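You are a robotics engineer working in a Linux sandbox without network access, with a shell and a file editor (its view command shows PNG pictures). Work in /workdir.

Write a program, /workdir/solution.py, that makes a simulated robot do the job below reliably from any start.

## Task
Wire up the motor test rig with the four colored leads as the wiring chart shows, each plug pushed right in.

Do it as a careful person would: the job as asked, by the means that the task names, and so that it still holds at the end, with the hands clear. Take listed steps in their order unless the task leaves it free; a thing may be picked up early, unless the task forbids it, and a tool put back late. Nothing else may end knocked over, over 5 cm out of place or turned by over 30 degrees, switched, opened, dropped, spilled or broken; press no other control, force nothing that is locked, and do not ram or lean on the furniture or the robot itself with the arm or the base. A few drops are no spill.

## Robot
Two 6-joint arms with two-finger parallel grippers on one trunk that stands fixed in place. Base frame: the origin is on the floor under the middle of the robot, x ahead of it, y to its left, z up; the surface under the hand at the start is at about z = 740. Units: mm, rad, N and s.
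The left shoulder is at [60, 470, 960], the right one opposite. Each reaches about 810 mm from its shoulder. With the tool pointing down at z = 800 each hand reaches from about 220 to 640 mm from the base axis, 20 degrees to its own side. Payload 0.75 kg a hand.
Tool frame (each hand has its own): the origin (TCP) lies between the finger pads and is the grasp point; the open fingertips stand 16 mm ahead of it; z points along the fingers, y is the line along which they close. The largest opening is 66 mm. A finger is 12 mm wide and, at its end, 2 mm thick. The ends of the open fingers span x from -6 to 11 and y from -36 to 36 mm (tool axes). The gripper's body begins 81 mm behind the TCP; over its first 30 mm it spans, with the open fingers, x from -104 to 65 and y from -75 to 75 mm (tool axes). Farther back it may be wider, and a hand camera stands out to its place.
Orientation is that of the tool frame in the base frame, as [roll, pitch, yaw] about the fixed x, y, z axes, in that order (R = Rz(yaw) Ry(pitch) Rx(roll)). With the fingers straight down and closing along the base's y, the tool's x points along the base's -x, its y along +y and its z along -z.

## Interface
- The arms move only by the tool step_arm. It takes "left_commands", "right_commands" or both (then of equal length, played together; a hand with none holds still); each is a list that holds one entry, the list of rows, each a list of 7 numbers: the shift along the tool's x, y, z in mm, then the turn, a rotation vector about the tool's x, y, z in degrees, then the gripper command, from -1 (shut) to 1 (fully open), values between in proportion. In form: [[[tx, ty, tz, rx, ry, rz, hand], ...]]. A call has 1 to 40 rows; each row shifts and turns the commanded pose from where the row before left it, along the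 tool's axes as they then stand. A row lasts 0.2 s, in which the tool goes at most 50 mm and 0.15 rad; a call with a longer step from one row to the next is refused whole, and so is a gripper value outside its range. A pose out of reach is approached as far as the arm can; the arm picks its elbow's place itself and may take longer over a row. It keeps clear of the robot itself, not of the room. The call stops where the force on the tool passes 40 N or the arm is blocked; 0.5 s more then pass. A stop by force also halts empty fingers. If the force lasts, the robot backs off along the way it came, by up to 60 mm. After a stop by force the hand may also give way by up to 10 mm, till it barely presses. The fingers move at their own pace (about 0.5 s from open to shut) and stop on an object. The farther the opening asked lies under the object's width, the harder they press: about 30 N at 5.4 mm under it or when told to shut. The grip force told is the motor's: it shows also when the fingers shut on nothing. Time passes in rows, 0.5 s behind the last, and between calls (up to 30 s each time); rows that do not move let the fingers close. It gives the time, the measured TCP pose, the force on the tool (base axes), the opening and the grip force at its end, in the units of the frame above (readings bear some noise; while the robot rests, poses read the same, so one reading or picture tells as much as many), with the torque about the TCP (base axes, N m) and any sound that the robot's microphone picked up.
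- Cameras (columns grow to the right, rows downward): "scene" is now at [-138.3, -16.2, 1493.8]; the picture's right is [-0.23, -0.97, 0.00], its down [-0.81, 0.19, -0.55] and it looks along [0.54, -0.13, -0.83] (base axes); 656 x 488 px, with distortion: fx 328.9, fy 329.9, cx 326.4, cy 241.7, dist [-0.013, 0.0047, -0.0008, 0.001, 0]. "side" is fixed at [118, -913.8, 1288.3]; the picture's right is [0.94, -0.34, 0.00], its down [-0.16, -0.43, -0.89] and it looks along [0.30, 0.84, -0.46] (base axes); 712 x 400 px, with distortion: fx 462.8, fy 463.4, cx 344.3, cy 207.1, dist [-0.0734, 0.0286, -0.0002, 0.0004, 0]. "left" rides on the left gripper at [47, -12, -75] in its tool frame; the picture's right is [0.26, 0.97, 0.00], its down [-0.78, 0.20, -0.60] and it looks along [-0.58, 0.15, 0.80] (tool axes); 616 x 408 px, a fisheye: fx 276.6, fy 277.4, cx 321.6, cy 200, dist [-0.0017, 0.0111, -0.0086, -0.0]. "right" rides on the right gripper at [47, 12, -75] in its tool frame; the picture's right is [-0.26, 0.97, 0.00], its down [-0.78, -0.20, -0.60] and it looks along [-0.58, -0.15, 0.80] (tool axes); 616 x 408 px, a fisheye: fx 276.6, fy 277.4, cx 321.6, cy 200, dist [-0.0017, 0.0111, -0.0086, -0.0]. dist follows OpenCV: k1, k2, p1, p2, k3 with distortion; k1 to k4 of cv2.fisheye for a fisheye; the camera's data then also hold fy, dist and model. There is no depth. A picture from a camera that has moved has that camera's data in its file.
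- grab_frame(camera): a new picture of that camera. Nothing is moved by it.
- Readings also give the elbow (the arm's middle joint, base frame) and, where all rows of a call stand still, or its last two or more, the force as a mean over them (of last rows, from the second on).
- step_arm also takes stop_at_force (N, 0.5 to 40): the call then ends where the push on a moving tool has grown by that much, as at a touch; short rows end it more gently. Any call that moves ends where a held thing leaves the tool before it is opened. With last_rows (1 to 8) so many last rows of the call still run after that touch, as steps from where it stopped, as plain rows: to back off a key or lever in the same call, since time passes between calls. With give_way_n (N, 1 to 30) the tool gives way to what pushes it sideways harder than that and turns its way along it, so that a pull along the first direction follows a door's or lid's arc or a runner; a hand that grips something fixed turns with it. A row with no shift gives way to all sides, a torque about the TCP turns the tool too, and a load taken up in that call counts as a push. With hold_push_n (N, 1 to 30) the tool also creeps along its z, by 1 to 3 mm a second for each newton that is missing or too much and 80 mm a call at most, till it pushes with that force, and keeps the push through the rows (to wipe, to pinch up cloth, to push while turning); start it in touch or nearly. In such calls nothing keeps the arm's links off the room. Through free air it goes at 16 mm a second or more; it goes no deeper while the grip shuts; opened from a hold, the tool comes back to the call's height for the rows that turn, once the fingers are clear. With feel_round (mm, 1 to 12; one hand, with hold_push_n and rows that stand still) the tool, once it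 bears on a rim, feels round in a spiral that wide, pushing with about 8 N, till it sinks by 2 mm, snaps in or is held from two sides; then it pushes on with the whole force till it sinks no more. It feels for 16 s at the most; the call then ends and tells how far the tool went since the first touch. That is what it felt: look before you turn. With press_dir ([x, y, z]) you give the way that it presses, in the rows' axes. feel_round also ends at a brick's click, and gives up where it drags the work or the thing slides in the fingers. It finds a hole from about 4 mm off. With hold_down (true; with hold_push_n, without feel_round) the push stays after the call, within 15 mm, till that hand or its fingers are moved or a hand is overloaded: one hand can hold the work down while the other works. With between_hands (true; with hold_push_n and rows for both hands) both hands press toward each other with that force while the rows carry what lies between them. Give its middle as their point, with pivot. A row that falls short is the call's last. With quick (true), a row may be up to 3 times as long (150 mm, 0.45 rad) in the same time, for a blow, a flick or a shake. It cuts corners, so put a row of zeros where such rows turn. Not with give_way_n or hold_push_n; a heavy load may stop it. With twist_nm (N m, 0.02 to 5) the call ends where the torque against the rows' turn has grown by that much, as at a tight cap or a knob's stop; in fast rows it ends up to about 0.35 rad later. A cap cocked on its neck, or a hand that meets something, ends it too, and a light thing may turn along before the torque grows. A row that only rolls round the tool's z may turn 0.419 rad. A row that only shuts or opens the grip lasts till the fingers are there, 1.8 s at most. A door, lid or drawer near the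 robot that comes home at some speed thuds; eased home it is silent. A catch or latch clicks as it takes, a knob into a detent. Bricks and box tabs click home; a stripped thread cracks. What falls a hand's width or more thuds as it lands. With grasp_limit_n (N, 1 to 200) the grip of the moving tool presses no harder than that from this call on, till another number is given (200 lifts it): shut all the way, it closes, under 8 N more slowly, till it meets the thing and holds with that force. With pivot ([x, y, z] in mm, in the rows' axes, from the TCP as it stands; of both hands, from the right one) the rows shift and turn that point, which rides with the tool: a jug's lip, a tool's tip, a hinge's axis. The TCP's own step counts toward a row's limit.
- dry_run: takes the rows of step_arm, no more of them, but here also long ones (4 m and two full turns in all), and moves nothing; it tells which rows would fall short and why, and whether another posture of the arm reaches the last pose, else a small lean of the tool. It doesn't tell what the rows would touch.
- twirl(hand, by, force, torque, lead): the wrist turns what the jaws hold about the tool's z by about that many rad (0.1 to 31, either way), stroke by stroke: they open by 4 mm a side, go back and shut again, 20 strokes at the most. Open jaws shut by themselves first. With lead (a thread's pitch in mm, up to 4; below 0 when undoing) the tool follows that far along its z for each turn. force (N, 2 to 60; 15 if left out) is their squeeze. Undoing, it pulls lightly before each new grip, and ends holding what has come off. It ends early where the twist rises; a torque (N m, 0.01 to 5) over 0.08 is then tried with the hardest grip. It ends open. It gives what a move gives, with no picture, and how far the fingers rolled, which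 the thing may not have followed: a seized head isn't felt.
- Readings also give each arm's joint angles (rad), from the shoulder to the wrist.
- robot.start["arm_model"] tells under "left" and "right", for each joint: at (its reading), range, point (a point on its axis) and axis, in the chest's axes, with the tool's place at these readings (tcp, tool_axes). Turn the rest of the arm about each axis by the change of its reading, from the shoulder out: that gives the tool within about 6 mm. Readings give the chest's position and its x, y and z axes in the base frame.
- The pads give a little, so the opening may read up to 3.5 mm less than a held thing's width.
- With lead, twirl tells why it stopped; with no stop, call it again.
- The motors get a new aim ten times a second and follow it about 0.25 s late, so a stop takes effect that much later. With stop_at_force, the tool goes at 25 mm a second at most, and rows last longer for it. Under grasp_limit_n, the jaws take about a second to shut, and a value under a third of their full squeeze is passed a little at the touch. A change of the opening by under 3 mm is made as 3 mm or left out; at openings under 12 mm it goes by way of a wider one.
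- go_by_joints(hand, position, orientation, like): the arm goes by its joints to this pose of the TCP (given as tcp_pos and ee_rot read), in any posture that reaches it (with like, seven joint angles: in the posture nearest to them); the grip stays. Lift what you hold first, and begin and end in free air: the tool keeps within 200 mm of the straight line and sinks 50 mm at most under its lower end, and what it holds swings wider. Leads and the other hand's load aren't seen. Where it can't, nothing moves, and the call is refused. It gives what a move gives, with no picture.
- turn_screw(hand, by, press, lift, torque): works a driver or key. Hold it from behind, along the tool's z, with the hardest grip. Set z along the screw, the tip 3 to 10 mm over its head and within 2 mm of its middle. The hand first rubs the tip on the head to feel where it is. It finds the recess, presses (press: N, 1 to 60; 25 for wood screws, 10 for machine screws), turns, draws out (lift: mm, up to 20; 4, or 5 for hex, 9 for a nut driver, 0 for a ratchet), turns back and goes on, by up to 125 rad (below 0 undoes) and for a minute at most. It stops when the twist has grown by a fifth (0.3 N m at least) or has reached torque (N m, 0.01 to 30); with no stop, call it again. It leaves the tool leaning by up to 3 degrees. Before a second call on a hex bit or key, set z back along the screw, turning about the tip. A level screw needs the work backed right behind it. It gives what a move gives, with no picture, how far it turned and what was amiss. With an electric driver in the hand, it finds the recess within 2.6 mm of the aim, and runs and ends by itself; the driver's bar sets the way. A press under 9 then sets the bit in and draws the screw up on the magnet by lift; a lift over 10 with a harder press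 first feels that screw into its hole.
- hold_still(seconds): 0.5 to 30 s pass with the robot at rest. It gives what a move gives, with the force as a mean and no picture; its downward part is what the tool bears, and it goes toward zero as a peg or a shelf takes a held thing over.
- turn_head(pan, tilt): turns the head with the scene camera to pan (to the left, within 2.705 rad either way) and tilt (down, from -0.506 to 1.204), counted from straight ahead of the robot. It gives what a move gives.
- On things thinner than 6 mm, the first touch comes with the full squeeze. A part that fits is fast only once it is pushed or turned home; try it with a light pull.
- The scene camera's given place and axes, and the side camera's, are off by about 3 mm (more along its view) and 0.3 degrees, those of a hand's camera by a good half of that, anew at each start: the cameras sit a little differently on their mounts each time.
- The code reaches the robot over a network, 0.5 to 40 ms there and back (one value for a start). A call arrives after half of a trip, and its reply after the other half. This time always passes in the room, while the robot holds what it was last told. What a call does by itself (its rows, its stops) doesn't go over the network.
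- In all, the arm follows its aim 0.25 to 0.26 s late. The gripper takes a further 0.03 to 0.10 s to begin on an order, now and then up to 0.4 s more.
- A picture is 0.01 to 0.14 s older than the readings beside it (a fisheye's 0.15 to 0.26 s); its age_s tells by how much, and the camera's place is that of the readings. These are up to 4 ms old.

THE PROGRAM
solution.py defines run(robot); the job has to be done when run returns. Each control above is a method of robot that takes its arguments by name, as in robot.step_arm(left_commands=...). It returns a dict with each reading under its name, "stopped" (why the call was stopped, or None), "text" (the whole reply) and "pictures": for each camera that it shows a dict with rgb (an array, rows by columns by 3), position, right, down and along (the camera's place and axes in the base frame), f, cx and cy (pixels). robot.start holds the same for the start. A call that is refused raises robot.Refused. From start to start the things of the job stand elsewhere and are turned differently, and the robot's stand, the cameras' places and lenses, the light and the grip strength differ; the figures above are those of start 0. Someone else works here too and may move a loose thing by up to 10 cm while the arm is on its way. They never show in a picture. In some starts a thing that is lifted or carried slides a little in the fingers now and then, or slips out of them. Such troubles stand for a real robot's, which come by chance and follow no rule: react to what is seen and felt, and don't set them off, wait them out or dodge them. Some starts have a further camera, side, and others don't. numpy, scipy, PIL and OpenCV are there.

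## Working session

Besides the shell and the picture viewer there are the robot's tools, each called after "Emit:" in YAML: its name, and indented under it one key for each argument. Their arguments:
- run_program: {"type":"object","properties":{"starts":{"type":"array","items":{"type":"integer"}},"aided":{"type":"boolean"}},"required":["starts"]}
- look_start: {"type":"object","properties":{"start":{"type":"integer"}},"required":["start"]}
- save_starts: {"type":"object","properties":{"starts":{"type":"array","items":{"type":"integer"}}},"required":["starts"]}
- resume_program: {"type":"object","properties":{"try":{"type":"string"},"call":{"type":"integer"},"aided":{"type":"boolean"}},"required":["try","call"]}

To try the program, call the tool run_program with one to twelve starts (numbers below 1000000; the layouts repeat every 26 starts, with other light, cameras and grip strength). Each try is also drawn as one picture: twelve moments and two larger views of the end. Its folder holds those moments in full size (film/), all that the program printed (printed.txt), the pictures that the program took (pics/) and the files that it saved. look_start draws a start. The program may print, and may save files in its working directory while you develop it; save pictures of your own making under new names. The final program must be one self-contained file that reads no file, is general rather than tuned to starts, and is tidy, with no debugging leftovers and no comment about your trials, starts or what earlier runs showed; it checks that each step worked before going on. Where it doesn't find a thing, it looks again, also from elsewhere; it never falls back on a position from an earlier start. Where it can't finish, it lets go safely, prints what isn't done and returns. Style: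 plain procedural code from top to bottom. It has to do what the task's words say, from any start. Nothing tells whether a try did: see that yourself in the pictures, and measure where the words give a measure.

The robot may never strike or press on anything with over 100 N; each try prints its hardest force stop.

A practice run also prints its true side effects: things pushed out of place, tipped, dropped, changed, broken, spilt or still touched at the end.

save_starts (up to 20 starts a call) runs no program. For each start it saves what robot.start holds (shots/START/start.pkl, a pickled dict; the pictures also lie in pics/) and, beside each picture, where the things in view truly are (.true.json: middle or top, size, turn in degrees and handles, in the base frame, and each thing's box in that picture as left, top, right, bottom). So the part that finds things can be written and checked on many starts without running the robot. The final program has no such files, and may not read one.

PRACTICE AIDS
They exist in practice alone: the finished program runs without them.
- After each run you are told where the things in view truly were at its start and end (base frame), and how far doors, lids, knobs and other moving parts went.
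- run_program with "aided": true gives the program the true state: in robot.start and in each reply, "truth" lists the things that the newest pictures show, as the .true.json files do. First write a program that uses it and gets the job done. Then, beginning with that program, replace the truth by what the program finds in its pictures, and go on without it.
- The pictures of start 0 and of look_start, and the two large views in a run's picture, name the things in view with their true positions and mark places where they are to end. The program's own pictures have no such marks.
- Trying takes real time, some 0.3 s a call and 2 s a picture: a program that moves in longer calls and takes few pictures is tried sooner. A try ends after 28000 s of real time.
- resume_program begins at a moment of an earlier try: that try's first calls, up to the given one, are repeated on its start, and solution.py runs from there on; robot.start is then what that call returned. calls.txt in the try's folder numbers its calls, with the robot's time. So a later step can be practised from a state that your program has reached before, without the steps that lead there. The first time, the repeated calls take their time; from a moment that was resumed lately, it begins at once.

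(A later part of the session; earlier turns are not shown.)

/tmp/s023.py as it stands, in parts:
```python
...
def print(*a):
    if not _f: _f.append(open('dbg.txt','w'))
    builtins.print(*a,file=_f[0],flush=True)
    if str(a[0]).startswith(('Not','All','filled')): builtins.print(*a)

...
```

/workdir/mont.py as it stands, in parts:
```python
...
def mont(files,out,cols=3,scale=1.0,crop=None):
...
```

View /workdir/v/a.png

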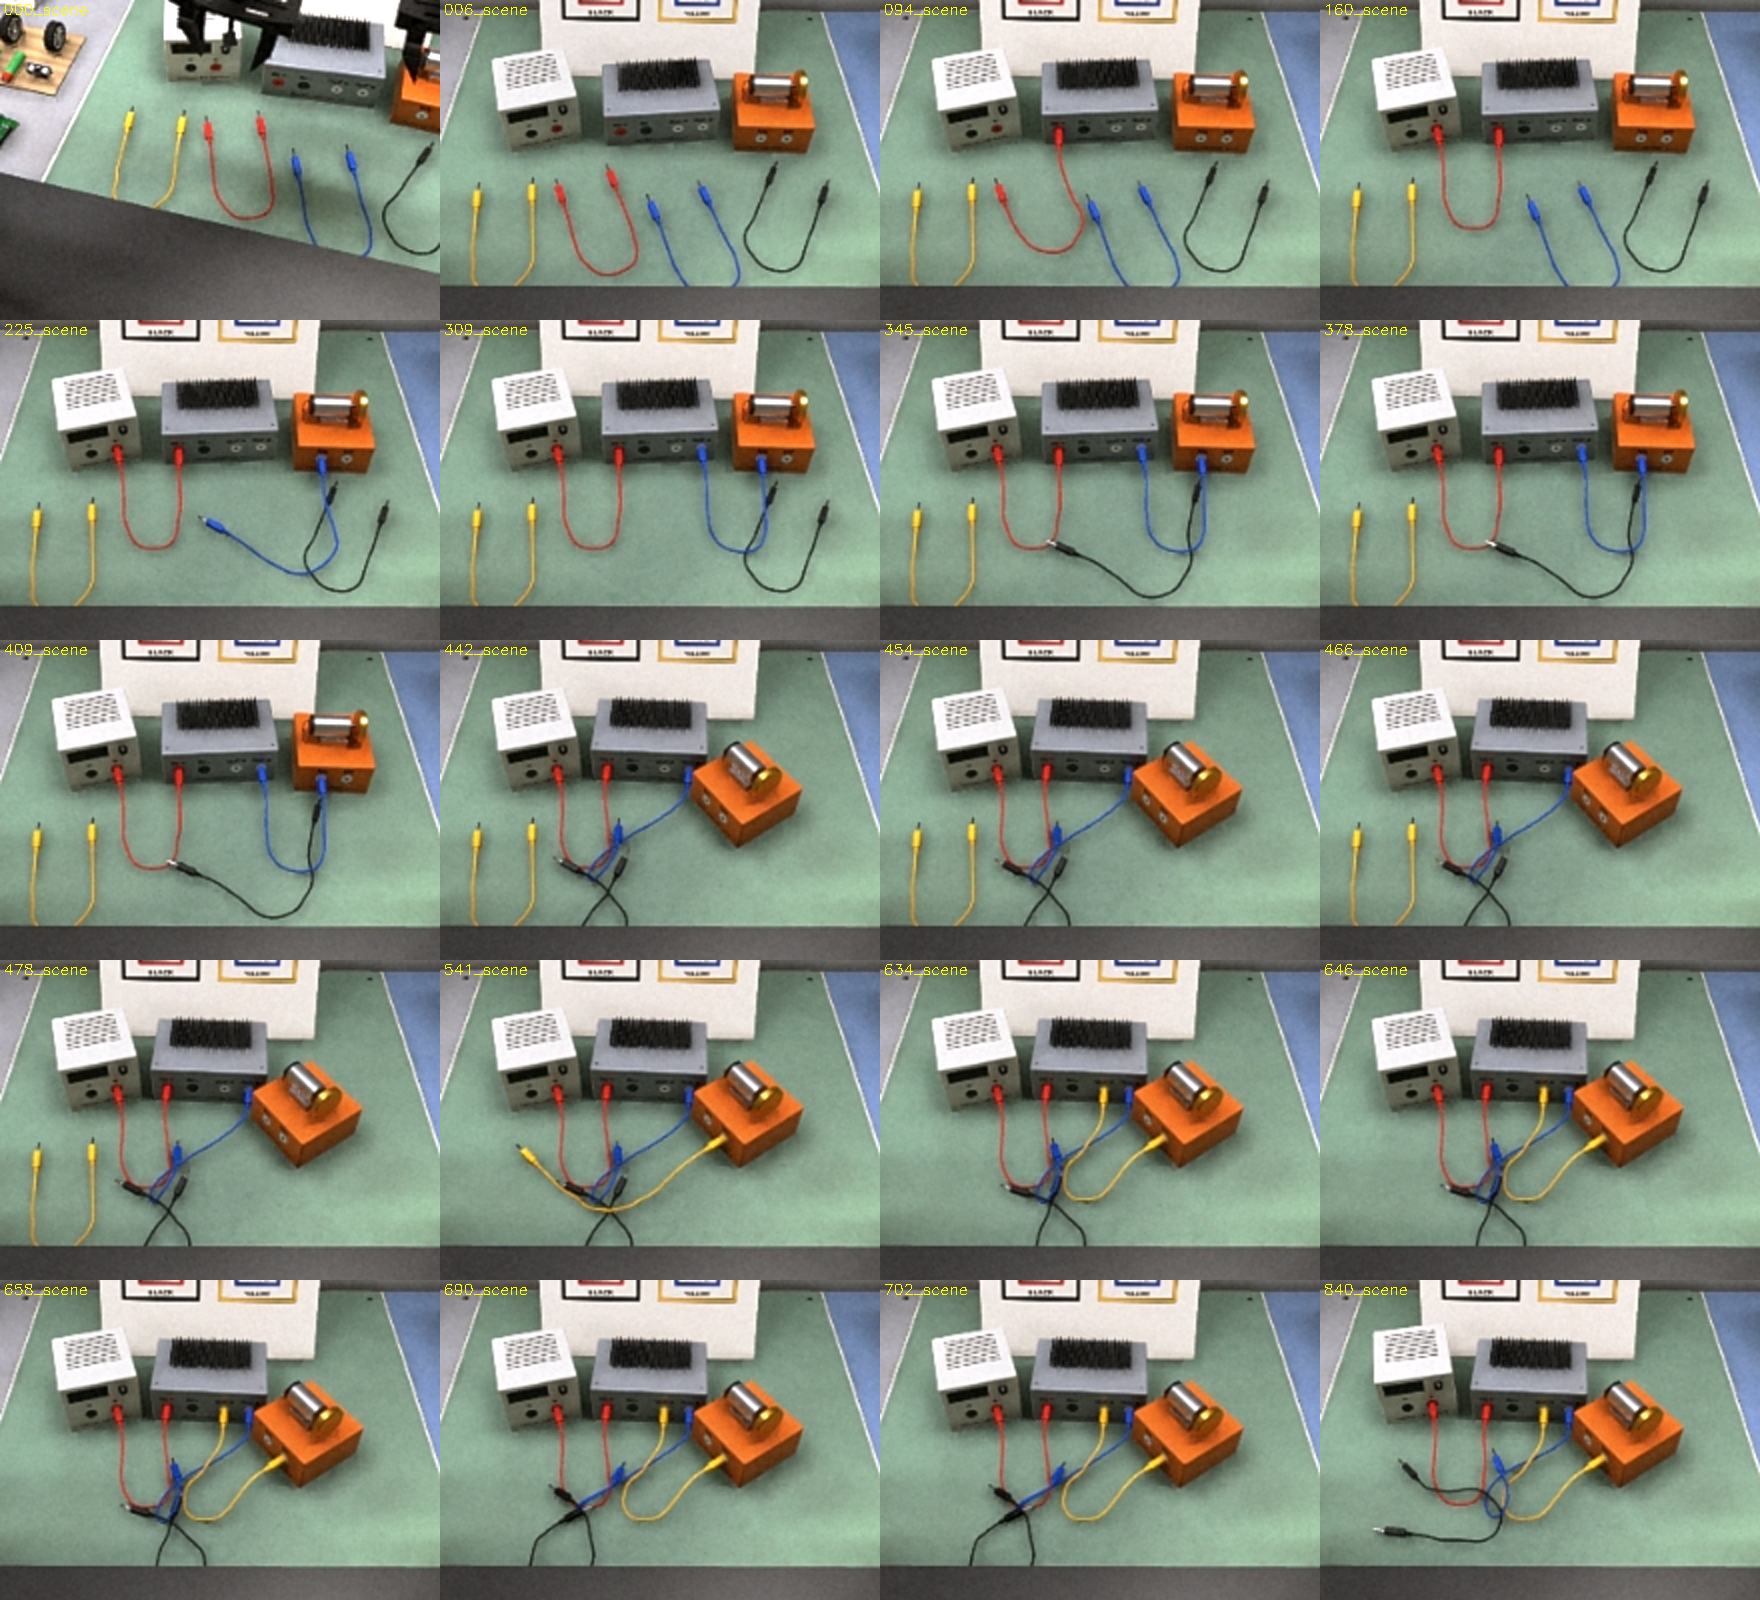

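```bash
cd /workdir; python - <<'E'
import cv2,numpy as np
from mont import mont
ims=[]
for f in ['312_right','315_right','318_right','348_left','351_left','355_left','358_left','381_left','388_left','412_right','415_right','418_right']:
    im=cv2.imread(f'runs/051_start311/pics/{f}.png')[...,::-1]
    im=np.ascontiguousarray(np.clip(im*min(2.2,200/np.percentile(im,88)),0,255).astype(np.uint8)); cv2.putText(im,f,(3,14),0,.5,(255,255,0),1); ims.append(im)
mont(ims,'v/a.png',3)
E
sed -n 398,436p runs/051_start311/calls.txt | tr '\n' ';'; sed -n 287,560p src/d_job.py | grep -v '#D$'
```

```text
398 533.9 s step_arm;399 534.9 s hold_still;400 534.9 s grab_frame;401 550.4 s step_arm;402 551.4 s hold_still;403 551.4 s grab_frame;404 553.1 s step_arm;405 554.1 s hold_still;406 554.1 s grab_frame;407 555.3 s step_arm;408 556.3 s hold_still;409 556.3 s grab_frame;410 560.5 s step_arm;411 561.5 s hold_still;412 561.5 s grab_frame;413 567.9 s step_arm;414 568.9 s hold_still;415 568.9 s grab_frame;416 570.5 s step_arm;417 571.5 s hold_still;418 571.5 s grab_frame;419 572.8 s step_arm;420 573.8 s hold_still;421 573.8 s grab_frame;422 577.7 s step_arm;423 578.7 s hold_still;424 578.7 s grab_frame;425 585.3 s step_arm;426 586.3 s hold_still;427 586.3 s grab_frame;428 587.9 s step_arm;429 588.9 s hold_still;430 588.9 s grab_frame;431 590.1 s step_arm;432 591.1 s hold_still;433 591.1 s grab_frame;434 595.3 s step_arm;435 596.3 s hold_still;436 596.3 s grab_frame;
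    def burden(plug, socket):
        way = np.linalg.norm(plug.p - socket_pose(rig, socket)[0])
        return way / 100 + 5 * covered(rig, plug.p) + min(plug.crowding / 8, 3) + 4 * ramp(plug.score, 1, 0.6)

    def other_end(plug, socket):
        cost = sum(min(move.cost, 8) + 0.8 * burden(*pair) for pair, move in zip(pairs, direct)
                   if pair[0] is not plug and pair[1] != socket)
        # The lead should neither cross itself nor come to lie over its other plug.
        here = socket_pose(rig, socket)[0][1]
        for other, there in itertools.product(plugs, rig.wiring[colour]):
            if other is not plug and there != socket:
                side = np.sign(other.p[1] - plug.p[1])
                cost += 3 * (side * (socket_pose(rig, there)[0][1] - here) < 0) + 3 * ramp(side * (other.p[1] - here), 50, 20)
        return cost

    best, least, detour = None, np.inf, 3.5 + 2 * rig.relays[colour]
    for (plug, socket), move in sorted(zip(pairs, direct), key=lambda entry: burden(*entry[0])):
        besides = burden(plug, socket) + other_end(plug, socket) + 6 * marks_near(plug.mapped_at, rig.mishaps, colour)
        if not may_take(rig, colour, plug):
            continue
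        if min(ways[socket].values())[0] + detour < min(move.cost, least - besides):
            relay = plan_relay(bot, rig, colour, plug, socket, ways[socket])
            relay.cost += detour
            move = min(move, relay, key=lambda option: option.cost)
        if move.cost + besides < least:
            best, least = move, move.cost + besides
    return best


def may_take(rig, colour, plug):
    """A plug is left alone if taking it has gone wrong twice; if it lies under other leads, tugs come first."""
    lies_free = plug.score > SURE and covered(rig, plug.mapped_at) < 0.95
    return marks_near(plug.mapped_at, rig.mishaps, colour) < 2 and (lies_free or rig.tugs[colour] >= 2)


def plan_tug(bot, rig, colour, plugs):
    """The easiest way to pinch a lead's cable and draw its loose end to a free place; None if there is none."""
    anchor, room = anchor_of(rig, colour), laying_cost(rig, colour).astype(np.float32)
    places = rig.map.places[::10, ::10].reshape(-1, 3)
    socket = np.mean([socket_pose(rig, s)[0] for s in free_sockets(rig, colour)], 0)
    # The fingers must not catch a lead that is plugged in.
    tied = sum(cable * (other != colour and anchor_of(rig, other) is not None) for other, cable in rig.map.cables.items())
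    tied = cv2.dilate(ramp(cv2.blur(tied, (3, 3)), 0.25, 0.5), np.ones((7, 7)))

    def at(image, points):
        return sample(image, (points - rig.map.places[0, 0])[..., 1::-1] / 2).max(0)

    best = None
    for spot in cable_spots(rig, colour, plugs):
        ends = [plug.p - spot.p for plug in plugs if plug.score > SURE or np.linalg.norm(plug.p - spot.p) < 130]
        end = min(ends, key=np.linalg.norm, default=np.zeros(3))
        shift = places - spot.p
        trailing = places + np.linalg.norm(end) * unit(end - shift)
        pushed = ramp(unit(shift) @ unit(end), 0, 1) * ramp(np.linalg.norm(end), 35, 100)
        way = spot.p + np.linspace(0.1, 1, 14)[:, None, None] * shift
        cost = sum(at(room, points[None]) for points in (places, places + end, trailing)) / 2
        cost += 2 * covered(rig, places - shift / 2) + 12 * at(tied, way) + 6 * pushed
        cost += np.abs(np.linalg.norm(shift, axis=1) - 110) / 25 + np.linalg.norm(places - socket, axis=1) / 200
        cost += crowding(rig, spot) / 6 - 8 * spot.score
        if anchor is not None:
            reach = max(spot.length - 10, np.linalg.norm(spot.p - anchor))
            cost[np.linalg.norm(places - anchor, axis=1) > reach] = np.inf
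        for (first, *grasp), k in itertools.product(easiest_grasps(bot, rig, spot), np.argsort(cost)[:25]):
            if first + cost[k] < (best.cost if best else np.inf):
                laid = SimpleNamespace(p=places[k], heading=spot.heading)
                total = first + cost[k] + strain(bot.arms[grasp[0]], rig, [grasp_pose(laid, *grasp[1:])])
                if total < (best.cost if best else np.inf):
                    best = make_move(total, spot, *grasp, lay_at=laid)
    return best


def choose_lead(rig, loose):
    """The lead to go on with: a begun one, or else one that lies near its sockets and will bury no loose plugs."""
    def cost(colour):
        free = free_sockets(rig, colour)
        ways = [np.linalg.norm(plug.p - socket_pose(rig, s)[0]) for plug in loose[colour] for s in free]
        buried = sum(under_loop(rig, colour, np.array([plug.p for plug in plugs])).min()
                     for other, plugs in loose.items() if other != colour and plugs)
        begun = 8 * (len(free) == 1) + 5 * (rig.relays[colour] + rig.tugs[colour] > 0)
        return np.mean(ways or 600) / 100 + min(buried, 1) - begun + 3 * max(rig.failures[colour] - 2, 0)

    return min(loose, key=cost)


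# ---------------------------------------------------------------- taking and laying down

def hover(bot, rig, colour, move, find):
    """Brings the open hand over the move's target; returns the target as it is seen from there, or None."""
    park(bot, rig, OTHER[move.hand])
    p, R = grasp_pose(move.target, move.tilt, move.backward)
    bot.arms[move.hand].grip = OPEN / 33 - 1
    if not travel(bot, rig, move.hand, p - HOVER * R[:, 2], R):
        return None
    return find(look(bot, move.hand), colour, move.target, 50)


def approach(bot, rig, colour, plugs, sockets):
    """Brings a hand over one of the plugs; returns the move that suits it as it is seen from there."""
    ways = {socket: ways_to_plug_in(bot, rig, socket) for socket in sockets}
    for _ in range(4):
        move = plan_move(bot, rig, colour, plugs, ways)
        if not move:
            break
        plug, seen = move.target, hover(bot, rig, colour, move, plug_on_table)
        if not seen:
            rig.in_vain.append((colour, plug.mapped_at))
            return None
        as_planned = np.linalg.norm((seen.p - plug.p)[:2]) < 25 and abs(wrap(seen.heading - plug.heading)) < 0.35
        if as_planned and leeway(bot.arms[move.hand], *grasp_pose(seen, move.tilt, move.backward)) > -0.02:
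            move.target, move.mapped_at = seen, plug.mapped_at
            return move
        plug.p, plug.heading = np.r_[seen.p[:2], plug.p[2]], seen.heading
    rig.mishaps += [(colour, plug.mapped_at) for plug in plugs]
    return None


def close_in(bot, colour, move, find):
    """Goes down toward the target in two steps and follows it; returns the two views of it, or None."""
    looks = []
    for back in (55, 26):
        p, R = grasp_pose(move.target, move.tilt, move.backward)
        if not settle(bot, move.hand, p - back * R[:, 2], R, 3):
            return None
        view = look(bot, move.hand)
        seen = find(view, colour, move.target, 20)
        if not seen or abs(wrap(seen.heading - move.target.heading)) > 0.5:
            return None
        move.target = seen
        looks.append((view, seen))
    return looks


def pinch(bot, move):
    """Sets the fingertips on the table beside the target and shuts them; returns the opening, or None."""
    hand, target = move.hand, move.target
    p, R = grasp_pose(target, move.tilt, move.backward)
    if not touch_down(bot, hand, p, R, 8):
        return None
    # The table's height tells how far along the line of sight the target lies.
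    tcp, T = measured(bot, hand)
    height = (tcp + T @ HEEL)[2] + PLUG_HALF
    rise = height - target.p[2]
    target.p = np.r_[(target.p + (rise - 0.4 * np.clip(rise, -6, 6)) * target.sight)[:2], height]
    p, R = grasp_pose(target, move.tilt, move.backward)
    if not (nudge(bot, hand, p + 6 * UP, R) and nudge(bot, hand, p + 3 * UP, R)
            and settle(bot, hand, p + 0.3 * UP, R, (3, 3, 1.6), 4) and set_fingers(bot, hand, 0)):
        return None
    return bot.reply[hand + '_opening']


def square_up(bot, move):
    """Grips a plug that stands on an edge afresh with the hand rolled, so that it turns flat; returns its axes."""
    hand, middle, (p, R) = move.hand, move.target.p, measured(bot, move.hand)
    axes = level = rot_z(move.target.heading)
    for roll in (0.33, -0.33):
        turn = rot(roll * level[:, 0])
        q, Q = middle + turn @ (p - middle) + 1.5 * UP, turn @ R
        if HELD + 2 < bot.reply[hand + '_opening'] < HELD + 5 and leeway(bot.arms[hand], q, Q) > -0.02:
            axes = turn @ level
            if set_fingers(bot, hand, 18) and all(nudge(bot, hand, q + h * UP, Q, free=h > 0) for h in (5, 3, 0)):
                set_fingers(bot, hand, 0)
    return axes


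def take(bot, rig, colour, move):
    """Takes the plug under the hand and lifts it; returns its pose in the tool's frame, or None."""
    hand, looks = move.hand, close_in(bot, colour, move, plug_on_table)
    if not looks:
        return None
    others = [other for other in TINT if other != colour or not move.backward]
    cables = cables_in_the_way(looks, others, -move.tilt if move.backward else move.tilt)
    if sum(cables.values()) > (12 if rig.tugs[colour] < 2 else 60):
        rig.in_the_way = max(cables, key=cables.get)
        return None
    if not pinch(bot, move):
        return None
    axes = square_up(bot, move)
    tcp, T = measured(bot, hand)
    if abs(bot.reply[hand + '_opening'] - HELD) > 0.8:
        return None
    if not (nudge(bot, hand, tcp + 50 * UP, T, free=False) and holds_plug(bot, hand)):
        return None
    return (move.target.p - tcp) @ T * [1, 0, 1], T.T @ axes


def let_go(bot, hand):
    """Opens the fingers and draws them clear of the plug."""
    p, R = measured(bot, hand)
    set_fingers(bot, hand, OPEN)
    return nudge(bot, hand, p + 15 * UP - 20 * R[:, 2], R, free=False)


def lay_down(bot, rig, hand, p, R):
    done = travel(bot, rig, hand, p + 50 * UP, R) and touch_down(bot, hand, p, R, 7)
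    done = done and nudge(bot, hand, measured(bot, hand)[0] + 2 * UP, R, free=False)
    return let_go(bot, hand) and done


def tug(bot, rig, colour, plugs):
    """Draws a lead by its cable till a plug that can't be taken where it is lies free; True if it was drawn."""
    move = plan_tug(bot, rig, colour, plugs)
    if not move:
        return False
    mapped_at, hand = move.target.p, move.hand
    move.target = hover(bot, rig, colour, move, cable_on_table)
    drawn = bool(move.target and close_in(bot, colour, move, cable_on_table) and (pinch(bot, move) or 0) > 0.8)
    if drawn:
        p, R = measured(bot, hand)
        way = np.linspace(p, p + move.lay_at.p - mapped_at, 8) + 14 * UP
        drawn = all(nudge(bot, hand, point, R, free=False) and np.linalg.norm(measured(bot, hand)[0] - point) < 11
                    for point in way)
    if bot.arms[hand].grip < -0.9:
        let_go(bot, hand)
    if not drawn:
        rig.mishaps.append((colour, mapped_at))
    return drawn


def draw_along(bot, rig, move):
    """Lifts the lead and carries it along the lane till its other end lies free before the controller's middle."""
    hand, middle = move.hand, rig.boxes['controller'][0][1]
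    side = np.sign(socket_pose(rig, move.socket)[0][1] - middle)
    for height, x, tilt in itertools.product((220, 170, 120), rig.map.lane + np.array([30, 60, 0]), (0.4, 0.2, 0.6)):
        y = middle + side * np.sqrt(LEAD ** 2 - (height - 20) ** 2)
        poses = [(np.array([x, y + part * (measured(bot, hand)[0][1] - y), TABLE + height]),
                  tool_axes(-part * HANDS[hand], tilt)) for part in (0.6, 0)]
        if all(leeway(bot.arms[hand], *pose) > 0.1 for pose in poses):
            return all(travel(bot, rig, hand, *pose) for pose in poses)
    return True


# ---------------------------------------------------------------- plugging in

# A hand is turned by some degrees from how it reads. So a job has the socket's axes twice:
# as that hand sees them (R) and as it has to move along them (axes).

def note_socket(job, view, hole, R):
    tcp = view['tool'][0]
    job.hole, job.R = tcp + job.axes @ R.T @ (hole - tcp), R


def socket_in(job, view):
    """The pose in which a view of the job's hand should show the socket."""
    tcp = view['tool'][0]
    return tcp + job.R @ job.axes.T @ (job.hole - tcp), job.R


def at_socket(job, p, T):
    """The reading with which the hand has this pose in the socket's frame."""
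    return job.hole + job.axes @ p, job.R @ T


def find_socket(bot, rig, job):
    """Looks at the box from above its face and notes where the socket is; returns the view, or None."""
    name, (p, R) = job.socket[0], socket_pose(rig, job.socket)
    last = rig.seen.get((job.hand, name))
    for aside in (0, 25 * HANDS[job.hand]):
        if not travel(bot, rig, job.hand, p + R @ (OVER_SOCKET + [0, aside, 0]), R @ tool_axes(0, job.tilt, job.roll)):
            return None
        view = look(bot, job.hand)
        foot, Q, share = box_from_hand(view, name, *(last or rig.boxes[name]), rig.filled)
        if share > 0.5:
```

View /workdir/v/a.png

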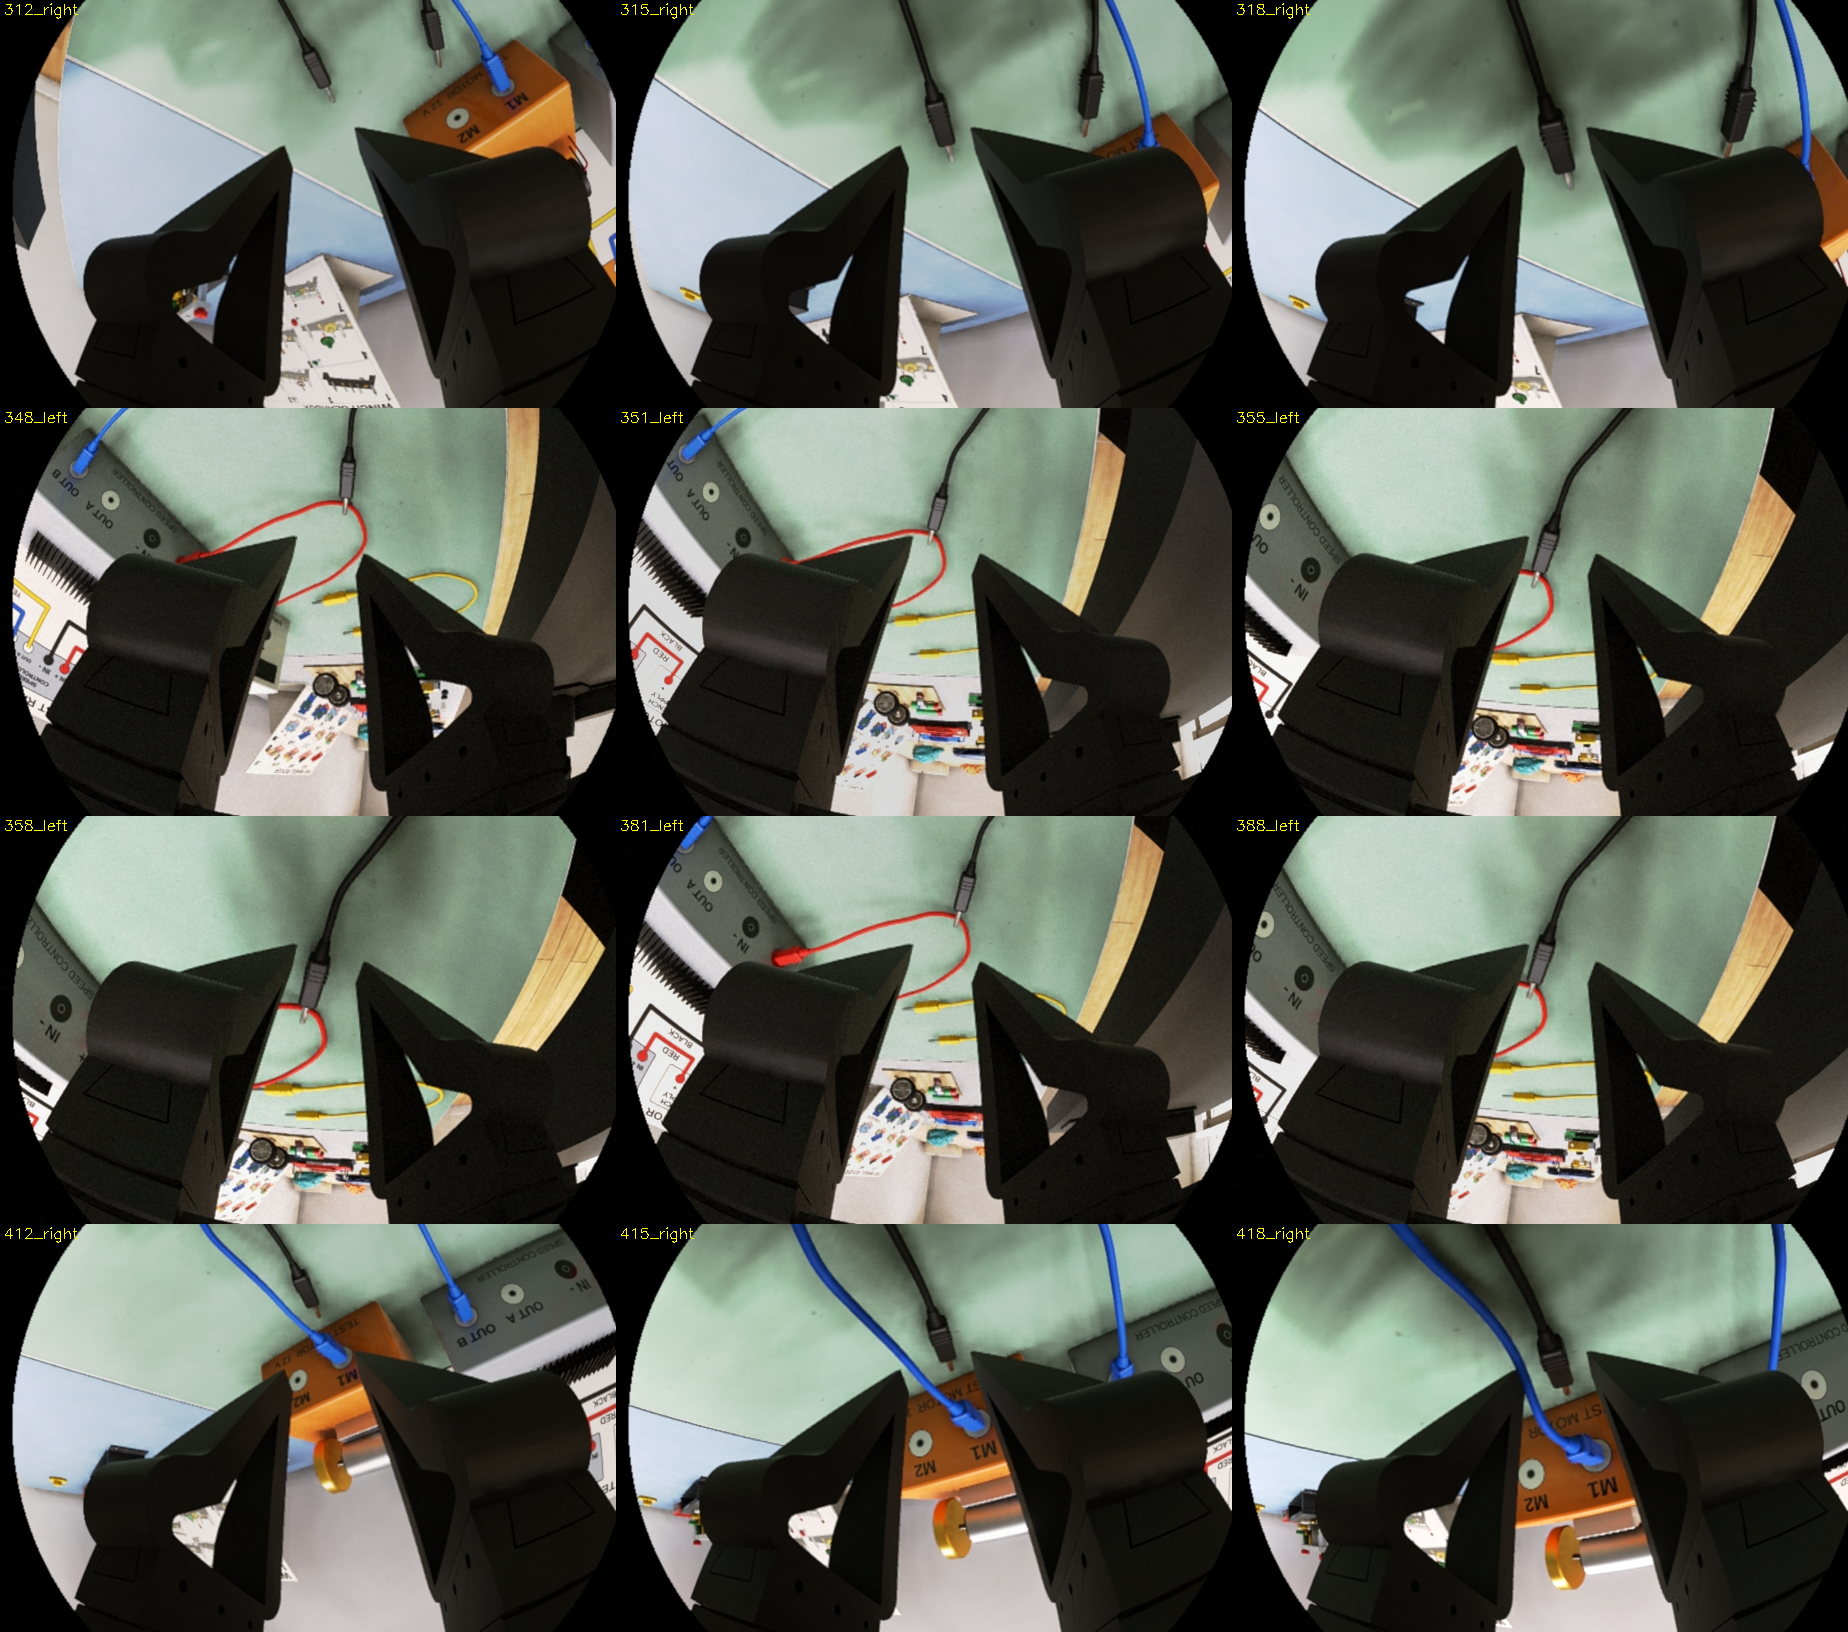

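```bash
cd /workdir; grep -n '^def ' src/*.py | sed 's/src\///' | cut -c1-110 | head -110; python - <<'E'
import re
s=open('/workdir/src/c_see.py').read()
for n in ['cables_in_the_way','cable_maps','top_view','plug_on_table','colour_maps']:
    m=re.search(r'^def %s\(.*?(?=^def |^# ---|\Z)'%n,s,re.S|re.M)
    print(m.group(0) if m else n+' ?')
E
cat gate.py
```

```text
a_base.py:90:def rot(vector):
a_base.py:94:def rot_y(angle):
a_base.py:99:def rot_z(angle):
a_base.py:104:def rotvec(R):
a_base.py:108:def heading_of(R):
a_base.py:112:def wrap(angle):
a_base.py:116:def unit(v):
a_base.py:120:def ramp(value, low, high):
a_base.py:124:def grid(xs, ys, zs):
a_base.py:128:def tool_axes(heading, tilt, roll=0.0):
a_base.py:134:def tool_angles(R):
a_base.py:139:def socket_offset(socket):
a_base.py:143:def socket_pose(rig, socket):
a_base.py:148:def free_sockets(rig, colour):
a_base.py:152:def blocks_of(rig):
a_base.py:159:def finger_points(opening, side):
b_arm.py:4:def make_arm(start, hand):
b_arm.py:13:def joints_for(arm, p, R):
b_arm.py:26:def pose_for(arm, q):
b_arm.py:33:def leads_at(arm, q):
b_arm.py:39:def spring_for(arm, q, force):
b_arm.py:45:def pressing(arm, p, R, force):
b_arm.py:52:def leeway(arm, p, R):
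b_arm.py:61:def clearance(rig, p, R, points=HAND_POINTS):
b_arm.py:74:def body_of(arm, p, R):
b_arm.py:82:def measured(bot, hand):
b_arm.py:87:def force_on(bot, hand):
b_arm.py:91:def holds_plug(bot, hand):
b_arm.py:95:def note(bot, reply):
b_arm.py:101:def send(bot, hand, poses, still=0, step=35.0, **options):
b_arm.py:126:def set_fingers(bot, hand, opening):
b_arm.py:131:def nudge(bot, hand, p, R, free=True, still=0):
b_arm.py:152:def settle(bot, hand, p, R, within=1.5, tries=3):
b_arm.py:162:def touch_down(bot, hand, p, R, doubt):
b_arm.py:176:def press_through(bot, hand, poses, force):
b_arm.py:186:def path_through(stations):
b_arm.py:195:def travel(bot, rig, hand, p, R):
b_arm.py:226:def park(bot, rig, hand):
c_see.py:4:def look(bot, camera):
c_see.py:12:def make_view(bot, camera, picture):
c_see.py:35:def is_green(colours):
c_see.py:41:def hide(view, points):
c_see.py:46:def project(view, points):
c_see.py:64:def sample(image, pixels, mode=cv2.INTER_LINEAR):
c_see.py:72:def line(a, b, outward, tint, step=4.0):
c_see.py:78:def ring(middle, radius, tint, n):
c_see.py:85:def outline_pixels(view, outline, p, R):
c_see.py:94:def best_shift(view, outline, p, R, shifts, blur, soft, masked=True):
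c_see.py:107:def edge_offsets(view, outline, pixels, normal, reach):
c_see.py:125:def fit_outline(view, outline, place, sigma, reaches, masked=True):
c_see.py:153:def camera_mount(bot, hand, picture):
c_see.py:172:def box_outline(name, with_lid=False):
c_see.py:190:def box_from_above(view, name, known=None):
c_see.py:205:def box_from_hand(view, name, p, R, filled):
c_see.py:225:def socket_from_hand(view, socket, p, R, plug, span):
c_see.py:245:def top_view(view, xs, ys, height):
c_see.py:253:def colour_maps(colours, seen, step):
c_see.py:272:def cable_maps(colours, seen, step):
c_see.py:284:def shape_kernel(shape, heading, step):
c_see.py:296:def best_spots(places, likeness, shape, count, penalty):
c_see.py:311:def spots_near(view, colour, shape, expected, span, count):
c_see.py:325:def cable_on_table(view, colour, expected, span):
c_see.py:334:def plug_outline(eye, colour, held=False):
c_see.py:363:def plug_on_table(view, colour, expected, span):
c_see.py:389:def hide_plug(view, p, R, margin=0.0):
c_see.py:394:def cables_in_the_way(looks, colours, tilt):
c_see.py:413:def plug_in_hand(view, colour, held):
c_see.py:429:def gap_at_socket(view, colour, p, R):
c_see.py:448:def read_chart(view, rig):
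d_job.py:4:def survey(bot, rig):
d_job.py:28:def map_table(view, rig):
d_job.py:50:def marks_near(places, marks, colour):
d_job.py:55:def loose_plugs(rig, colour):
d_job.py:65:def anchor_of(rig, colour):
d_job.py:74:def near_anchor(rig, colour, places):
d_job.py:80:def cable_spots(rig, colour, plugs):
d_job.py:107:def crowding(rig, plug):
d_job.py:119:def under_loop(rig, colour, places):
d_job.py:127:def covered(rig, places):
d_job.py:131:def laying_cost(rig, colour):
d_job.py:138:def free_places(rig, colour, *near):
d_job.py:151:def grasp_pose(plug, tilt, backward=False):
d_job.py:157:def seat_pose(p, R, tilt, roll):
d_job.py:163:def strain(arm, rig, poses):
d_job.py:172:def grasp_strain(arm, rig, plug, tilt, backward=False):
d_job.py:177:def possible_holds(bot, rig, hand):
d_job.py:196:def best_hold(bot, rig, hand, busy_pose, least_gap):
d_job.py:212:def ways_to_plug_in(bot, rig, socket):
d_job.py:232:def make_move(cost, target, hand, tilt, backward, socket=None, roll=0.0, lay_at=None):
d_job.py:237:def easiest_grasps(bot, rig, target):
d_job.py:244:def plan_direct(bot, rig, plug, socket, ways):
d_job.py:254:def plan_relay(bot, rig, colour, plug, socket, ways):
d_job.py:283:def plan_move(bot, rig, colour, plugs, ways):
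d_job.py:317:def may_take(rig, colour, plug):
d_job.py:323:def plan_tug(bot, rig, colour, plugs):
d_job.py:359:def choose_lead(rig, loose):
d_job.py:374:def hover(bot, rig, colour, move, find):
d_job.py:386:def approach(bot, rig, colour, plugs, sockets):
d_job.py:406:def close_in(bot, colour, move, find):
d_job.py:423:def pinch(bot, move):
d_job.py:442:def square_up(bot, move):
d_job.py:457:def take(bot, rig, colour, move):
d_job.py:479:def let_go(bot, hand):
d_job.py:486:def lay_down(bot, rig, hand, p, R):
d_job.py:492:def tug(bot, rig, colour, plugs):
d_job.py:514:def draw_along(bot, rig, move):
d_job.py:533:def note_socket(job, view, hole, R):
d_job.py:538:def socket_in(job, view):
d_job.py:544:def at_socket(job, p, T):
d_job.py:549:def find_socket(bot, rig, job):
def cables_in_the_way(looks, colours, tilt):
    """How much cable of each colour two views of a plug show where the fingers will close."""
    along, aside, height = grid(range(-16, 5), np.arange(-16, 16, 0.5), range(-2, 40, 3)).T
    space = np.stack([along * (1 + height / 60) - np.tan(tilt) * height, aside, height], 1)
    cables = dict.fromkeys(colours, True)
    for view, plug in looks:
        R = rot_z(plug.heading)
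        maps = colour_maps(view['image'], cv2.erode(view['clear'], np.ones((7, 7))) > 0, 0.5)
        maps['black'] *= view['image'].max(-1) < 0.23 * np.median(view['image'][..., 1][maps['mat'] > 0])
        hide_plug(view, plug.p, R, 1.2)
        hide(view, plug.p + grid((-34, -15), (-5.5, 5.5), (-5.5, 5.5)) @ R.T)
        pixels = project(view, plug.p + space @ R.T)
        for colour in colours:
            cable = (maps[colour] * view['clear'] > 0.8).astype(np.uint8)
            cable = cv2.morphologyEx(cable, cv2.MORPH_OPEN, np.ones((4, 4)))
            cables[colour] &= sample(cable, pixels.reshape(-1, 14, 2)).ravel() > 0
    return {colour: len(np.unique(pixels[cable] // 3, axis=0)) for colour, cable in cables.items()}



def cable_maps(colours, seen, step):
    """Like colour_maps, but for things as thin as a cable: they are told from what surrounds them."""
    colours = np.where(seen[..., None], colours, np.median(colours[seen], 0) if seen.any() else 0)
    around = cv2.medianBlur(colours.astype(np.uint8), int(36 / step) | 1)
    change = (colours - around) / (around + 10.0)
    shades = np.array(list(SHADE.values()))
    alike = unit(cv2.GaussianBlur(change, (0, 0), 1.5)) @ unit(shades).T
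    strength = ramp(change @ shades.T / np.sum(shades ** 2, 1), 0.35, 0.75) * ramp(alike, 0.7, 0.85)
    strength *= alike == alike.max(-1, keepdims=True)
    return dict(zip(SHADE, np.moveaxis(strength, -1, 0).astype(np.float32)))



def top_view(view, xs, ys, height):
    """The picture laid on a level plane: the places, their colours and which of them are seen."""
    places = np.stack(np.meshgrid(xs, ys, [height], indexing='ij'), -1)[:, :, 0]
    pixels = project(view, places)
    colours = sample(view['image'], pixels, cv2.INTER_CUBIC).clip(0, 255)
    return places, colours, sample(view['clear'], pixels) > 0.5



def plug_on_table(view, colour, expected, span):
    """Finds the loose plug of this colour that best suits the expected one; None if there is none."""
    found = []
    for spot in spots_near(view, colour, PLUG_SHAPE, expected, span, 2):
        sight, ways = spot.sight, zip((spot.heading, spot.heading + np.pi), spot.tails)
        for (heading, tail), (roll, pitch) in itertools.product(ways, LEANS):
            if spot.score < 0.45 or tail < max(spot.tails) - 0.45:
                continue
            Q = rot_y(pitch) @ rot([roll, 0, 0])
            outline = plug_outline((view['p'] - spot.p) @ rot_z(heading) @ Q, colour)

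            def place(x):
                return spot.p + [x[0], x[1], 0] + x[2] * sight, rot_z(heading + x[3]) @ rot([x[4], x[5], 0]) @ Q

            sigma = [5, 5, span / 5, 0.2, 0.05, 0.03] if pitch == 0 else [5, 5, span / 5, 0.2, 0.15, 0.1]
            p, R, share = fit_outline(view, outline, place, sigma, [6, 4, 3, 2, 2, 1.5])
            unlike = (0.2 * np.linalg.norm(spot.p - expected.p) - 5 * np.cos(heading - expected.heading)) / span
            merit = spot.score + share + 0.7 * tail - unlike - 0.12 * (pitch > 0) - 0.2 * pitch
            if share > 0.4:
                found.append(SimpleNamespace(p=p, heading=heading_of(R), sight=sight, merit=merit, share=share))
                found[-1].roll, found[-1].pitch = roll, -R[2, 0]  #D
    found = sorted(found, key=lambda f: -f.merit)[:3]  #D
    print('   table', colour, ['%s %.0f m%.2f s%.2f r%.1f p%.2f' % (f.p, np.degrees(f.heading), f.merit, f.share, f.roll, f.pitch) for f in found])  #D
    return max(found, key=lambda plug: plug.merit, default=None)



def colour_maps(colours, seen, step):
    """How much each place looks like each colour of lead, and like the green mat."""
    green = seen & is_green(colours)
    mat = np.median(colours[green], 0) if green.sum() > 50 else 165 * MAT
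    r, g, b = np.moveaxis(np.log((colours + 10) / (mat + 10)), -1, 0).astype(np.float32)
    maps = {'red': ramp(r - np.maximum(g, b), 0.3, 1.0) * ramp(g - b, 0.5, 0.25),
            'yellow': ramp(g - b, 0.15, 0.65) * ramp(r - b, 0.3, 0.7),
            'blue': ramp(b - np.maximum(r, g), 0.15, 0.6) * ramp(b - r, 0.35, 0.8)}
    light = np.maximum(np.maximum(r, g), b)
    maps = {name: m * ramp(light, -1.2, -0.7) for name, m in maps.items()}
    disc = cv2.getStructuringElement(cv2.MORPH_ELLIPSE, (int(22 / step) | 1,) * 2)
    dip = cv2.morphologyEx(light, cv2.MORPH_BLACKHAT, disc)
    coloured = np.max(list(maps.values()), 0)
    maps['black'] = ramp(dip, 0.2, 0.7) * ramp(light, -0.3, -0.6) * ramp(coloured, 0.6, 0.2)
    paling = 0.075 + 0.05 * ramp(light, 0, 0.25)   # bright light bleaches the mat
    maps['mat'] = (r - b < 0.28) & (b - g < 0.14) & (np.abs(g - 0.43 * r - 0.57 * b) < paling) & (light > -0.7)
    return {name: (m * seen).astype(np.float32) for name, m in maps.items()}



from mp import *
import lv
R=[]
for f in sorted(glob.glob(f'runs/{sys.argv[1]}_*/log.pkl')):
    s=int(f.split('start')[1][:-8]); L=load(f[5:-8])
    for i,e in enumerate(L[:-1]):
        if e['tag'][0]=='near' and L[i+1]['tag'][0]=='near':
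            import io,contextlib
            with contextlib.redirect_stdout(io.StringIO()): looks=[redo(L[k]) for k in (i,i+1)]
            if not all(l[1] for l in looks): continue
            h,t,_=tool_angles(looks[1][0]['tool'][1]); back=abs(wrap(h-looks[1][1].heading))>1.5
            c=cable_in_the_way(looks,[k for k in TINT if not(back and k==e['tag'][1])],-t if back else t)
            v=looks[1][0]; x=305 if e['camera']=='left' else 325
            v['image'][::3,::3][v['foreign'][::3,::3]>.5]=(255,0,255)
            im=draw(v,1,(x-60,50,x+60,260),False); cv2.putText(im,f"{s}/{i} {c:.0f}",(3,14),0,.5,(255,255,0),1); R.append((c,im))
R.sort(key=lambda r:-r[0]); print(np.round([r[0] for r in R]).astype(int))
mont([r[1] for r in R[:16]],'/workdir/v/a.png',16)
```

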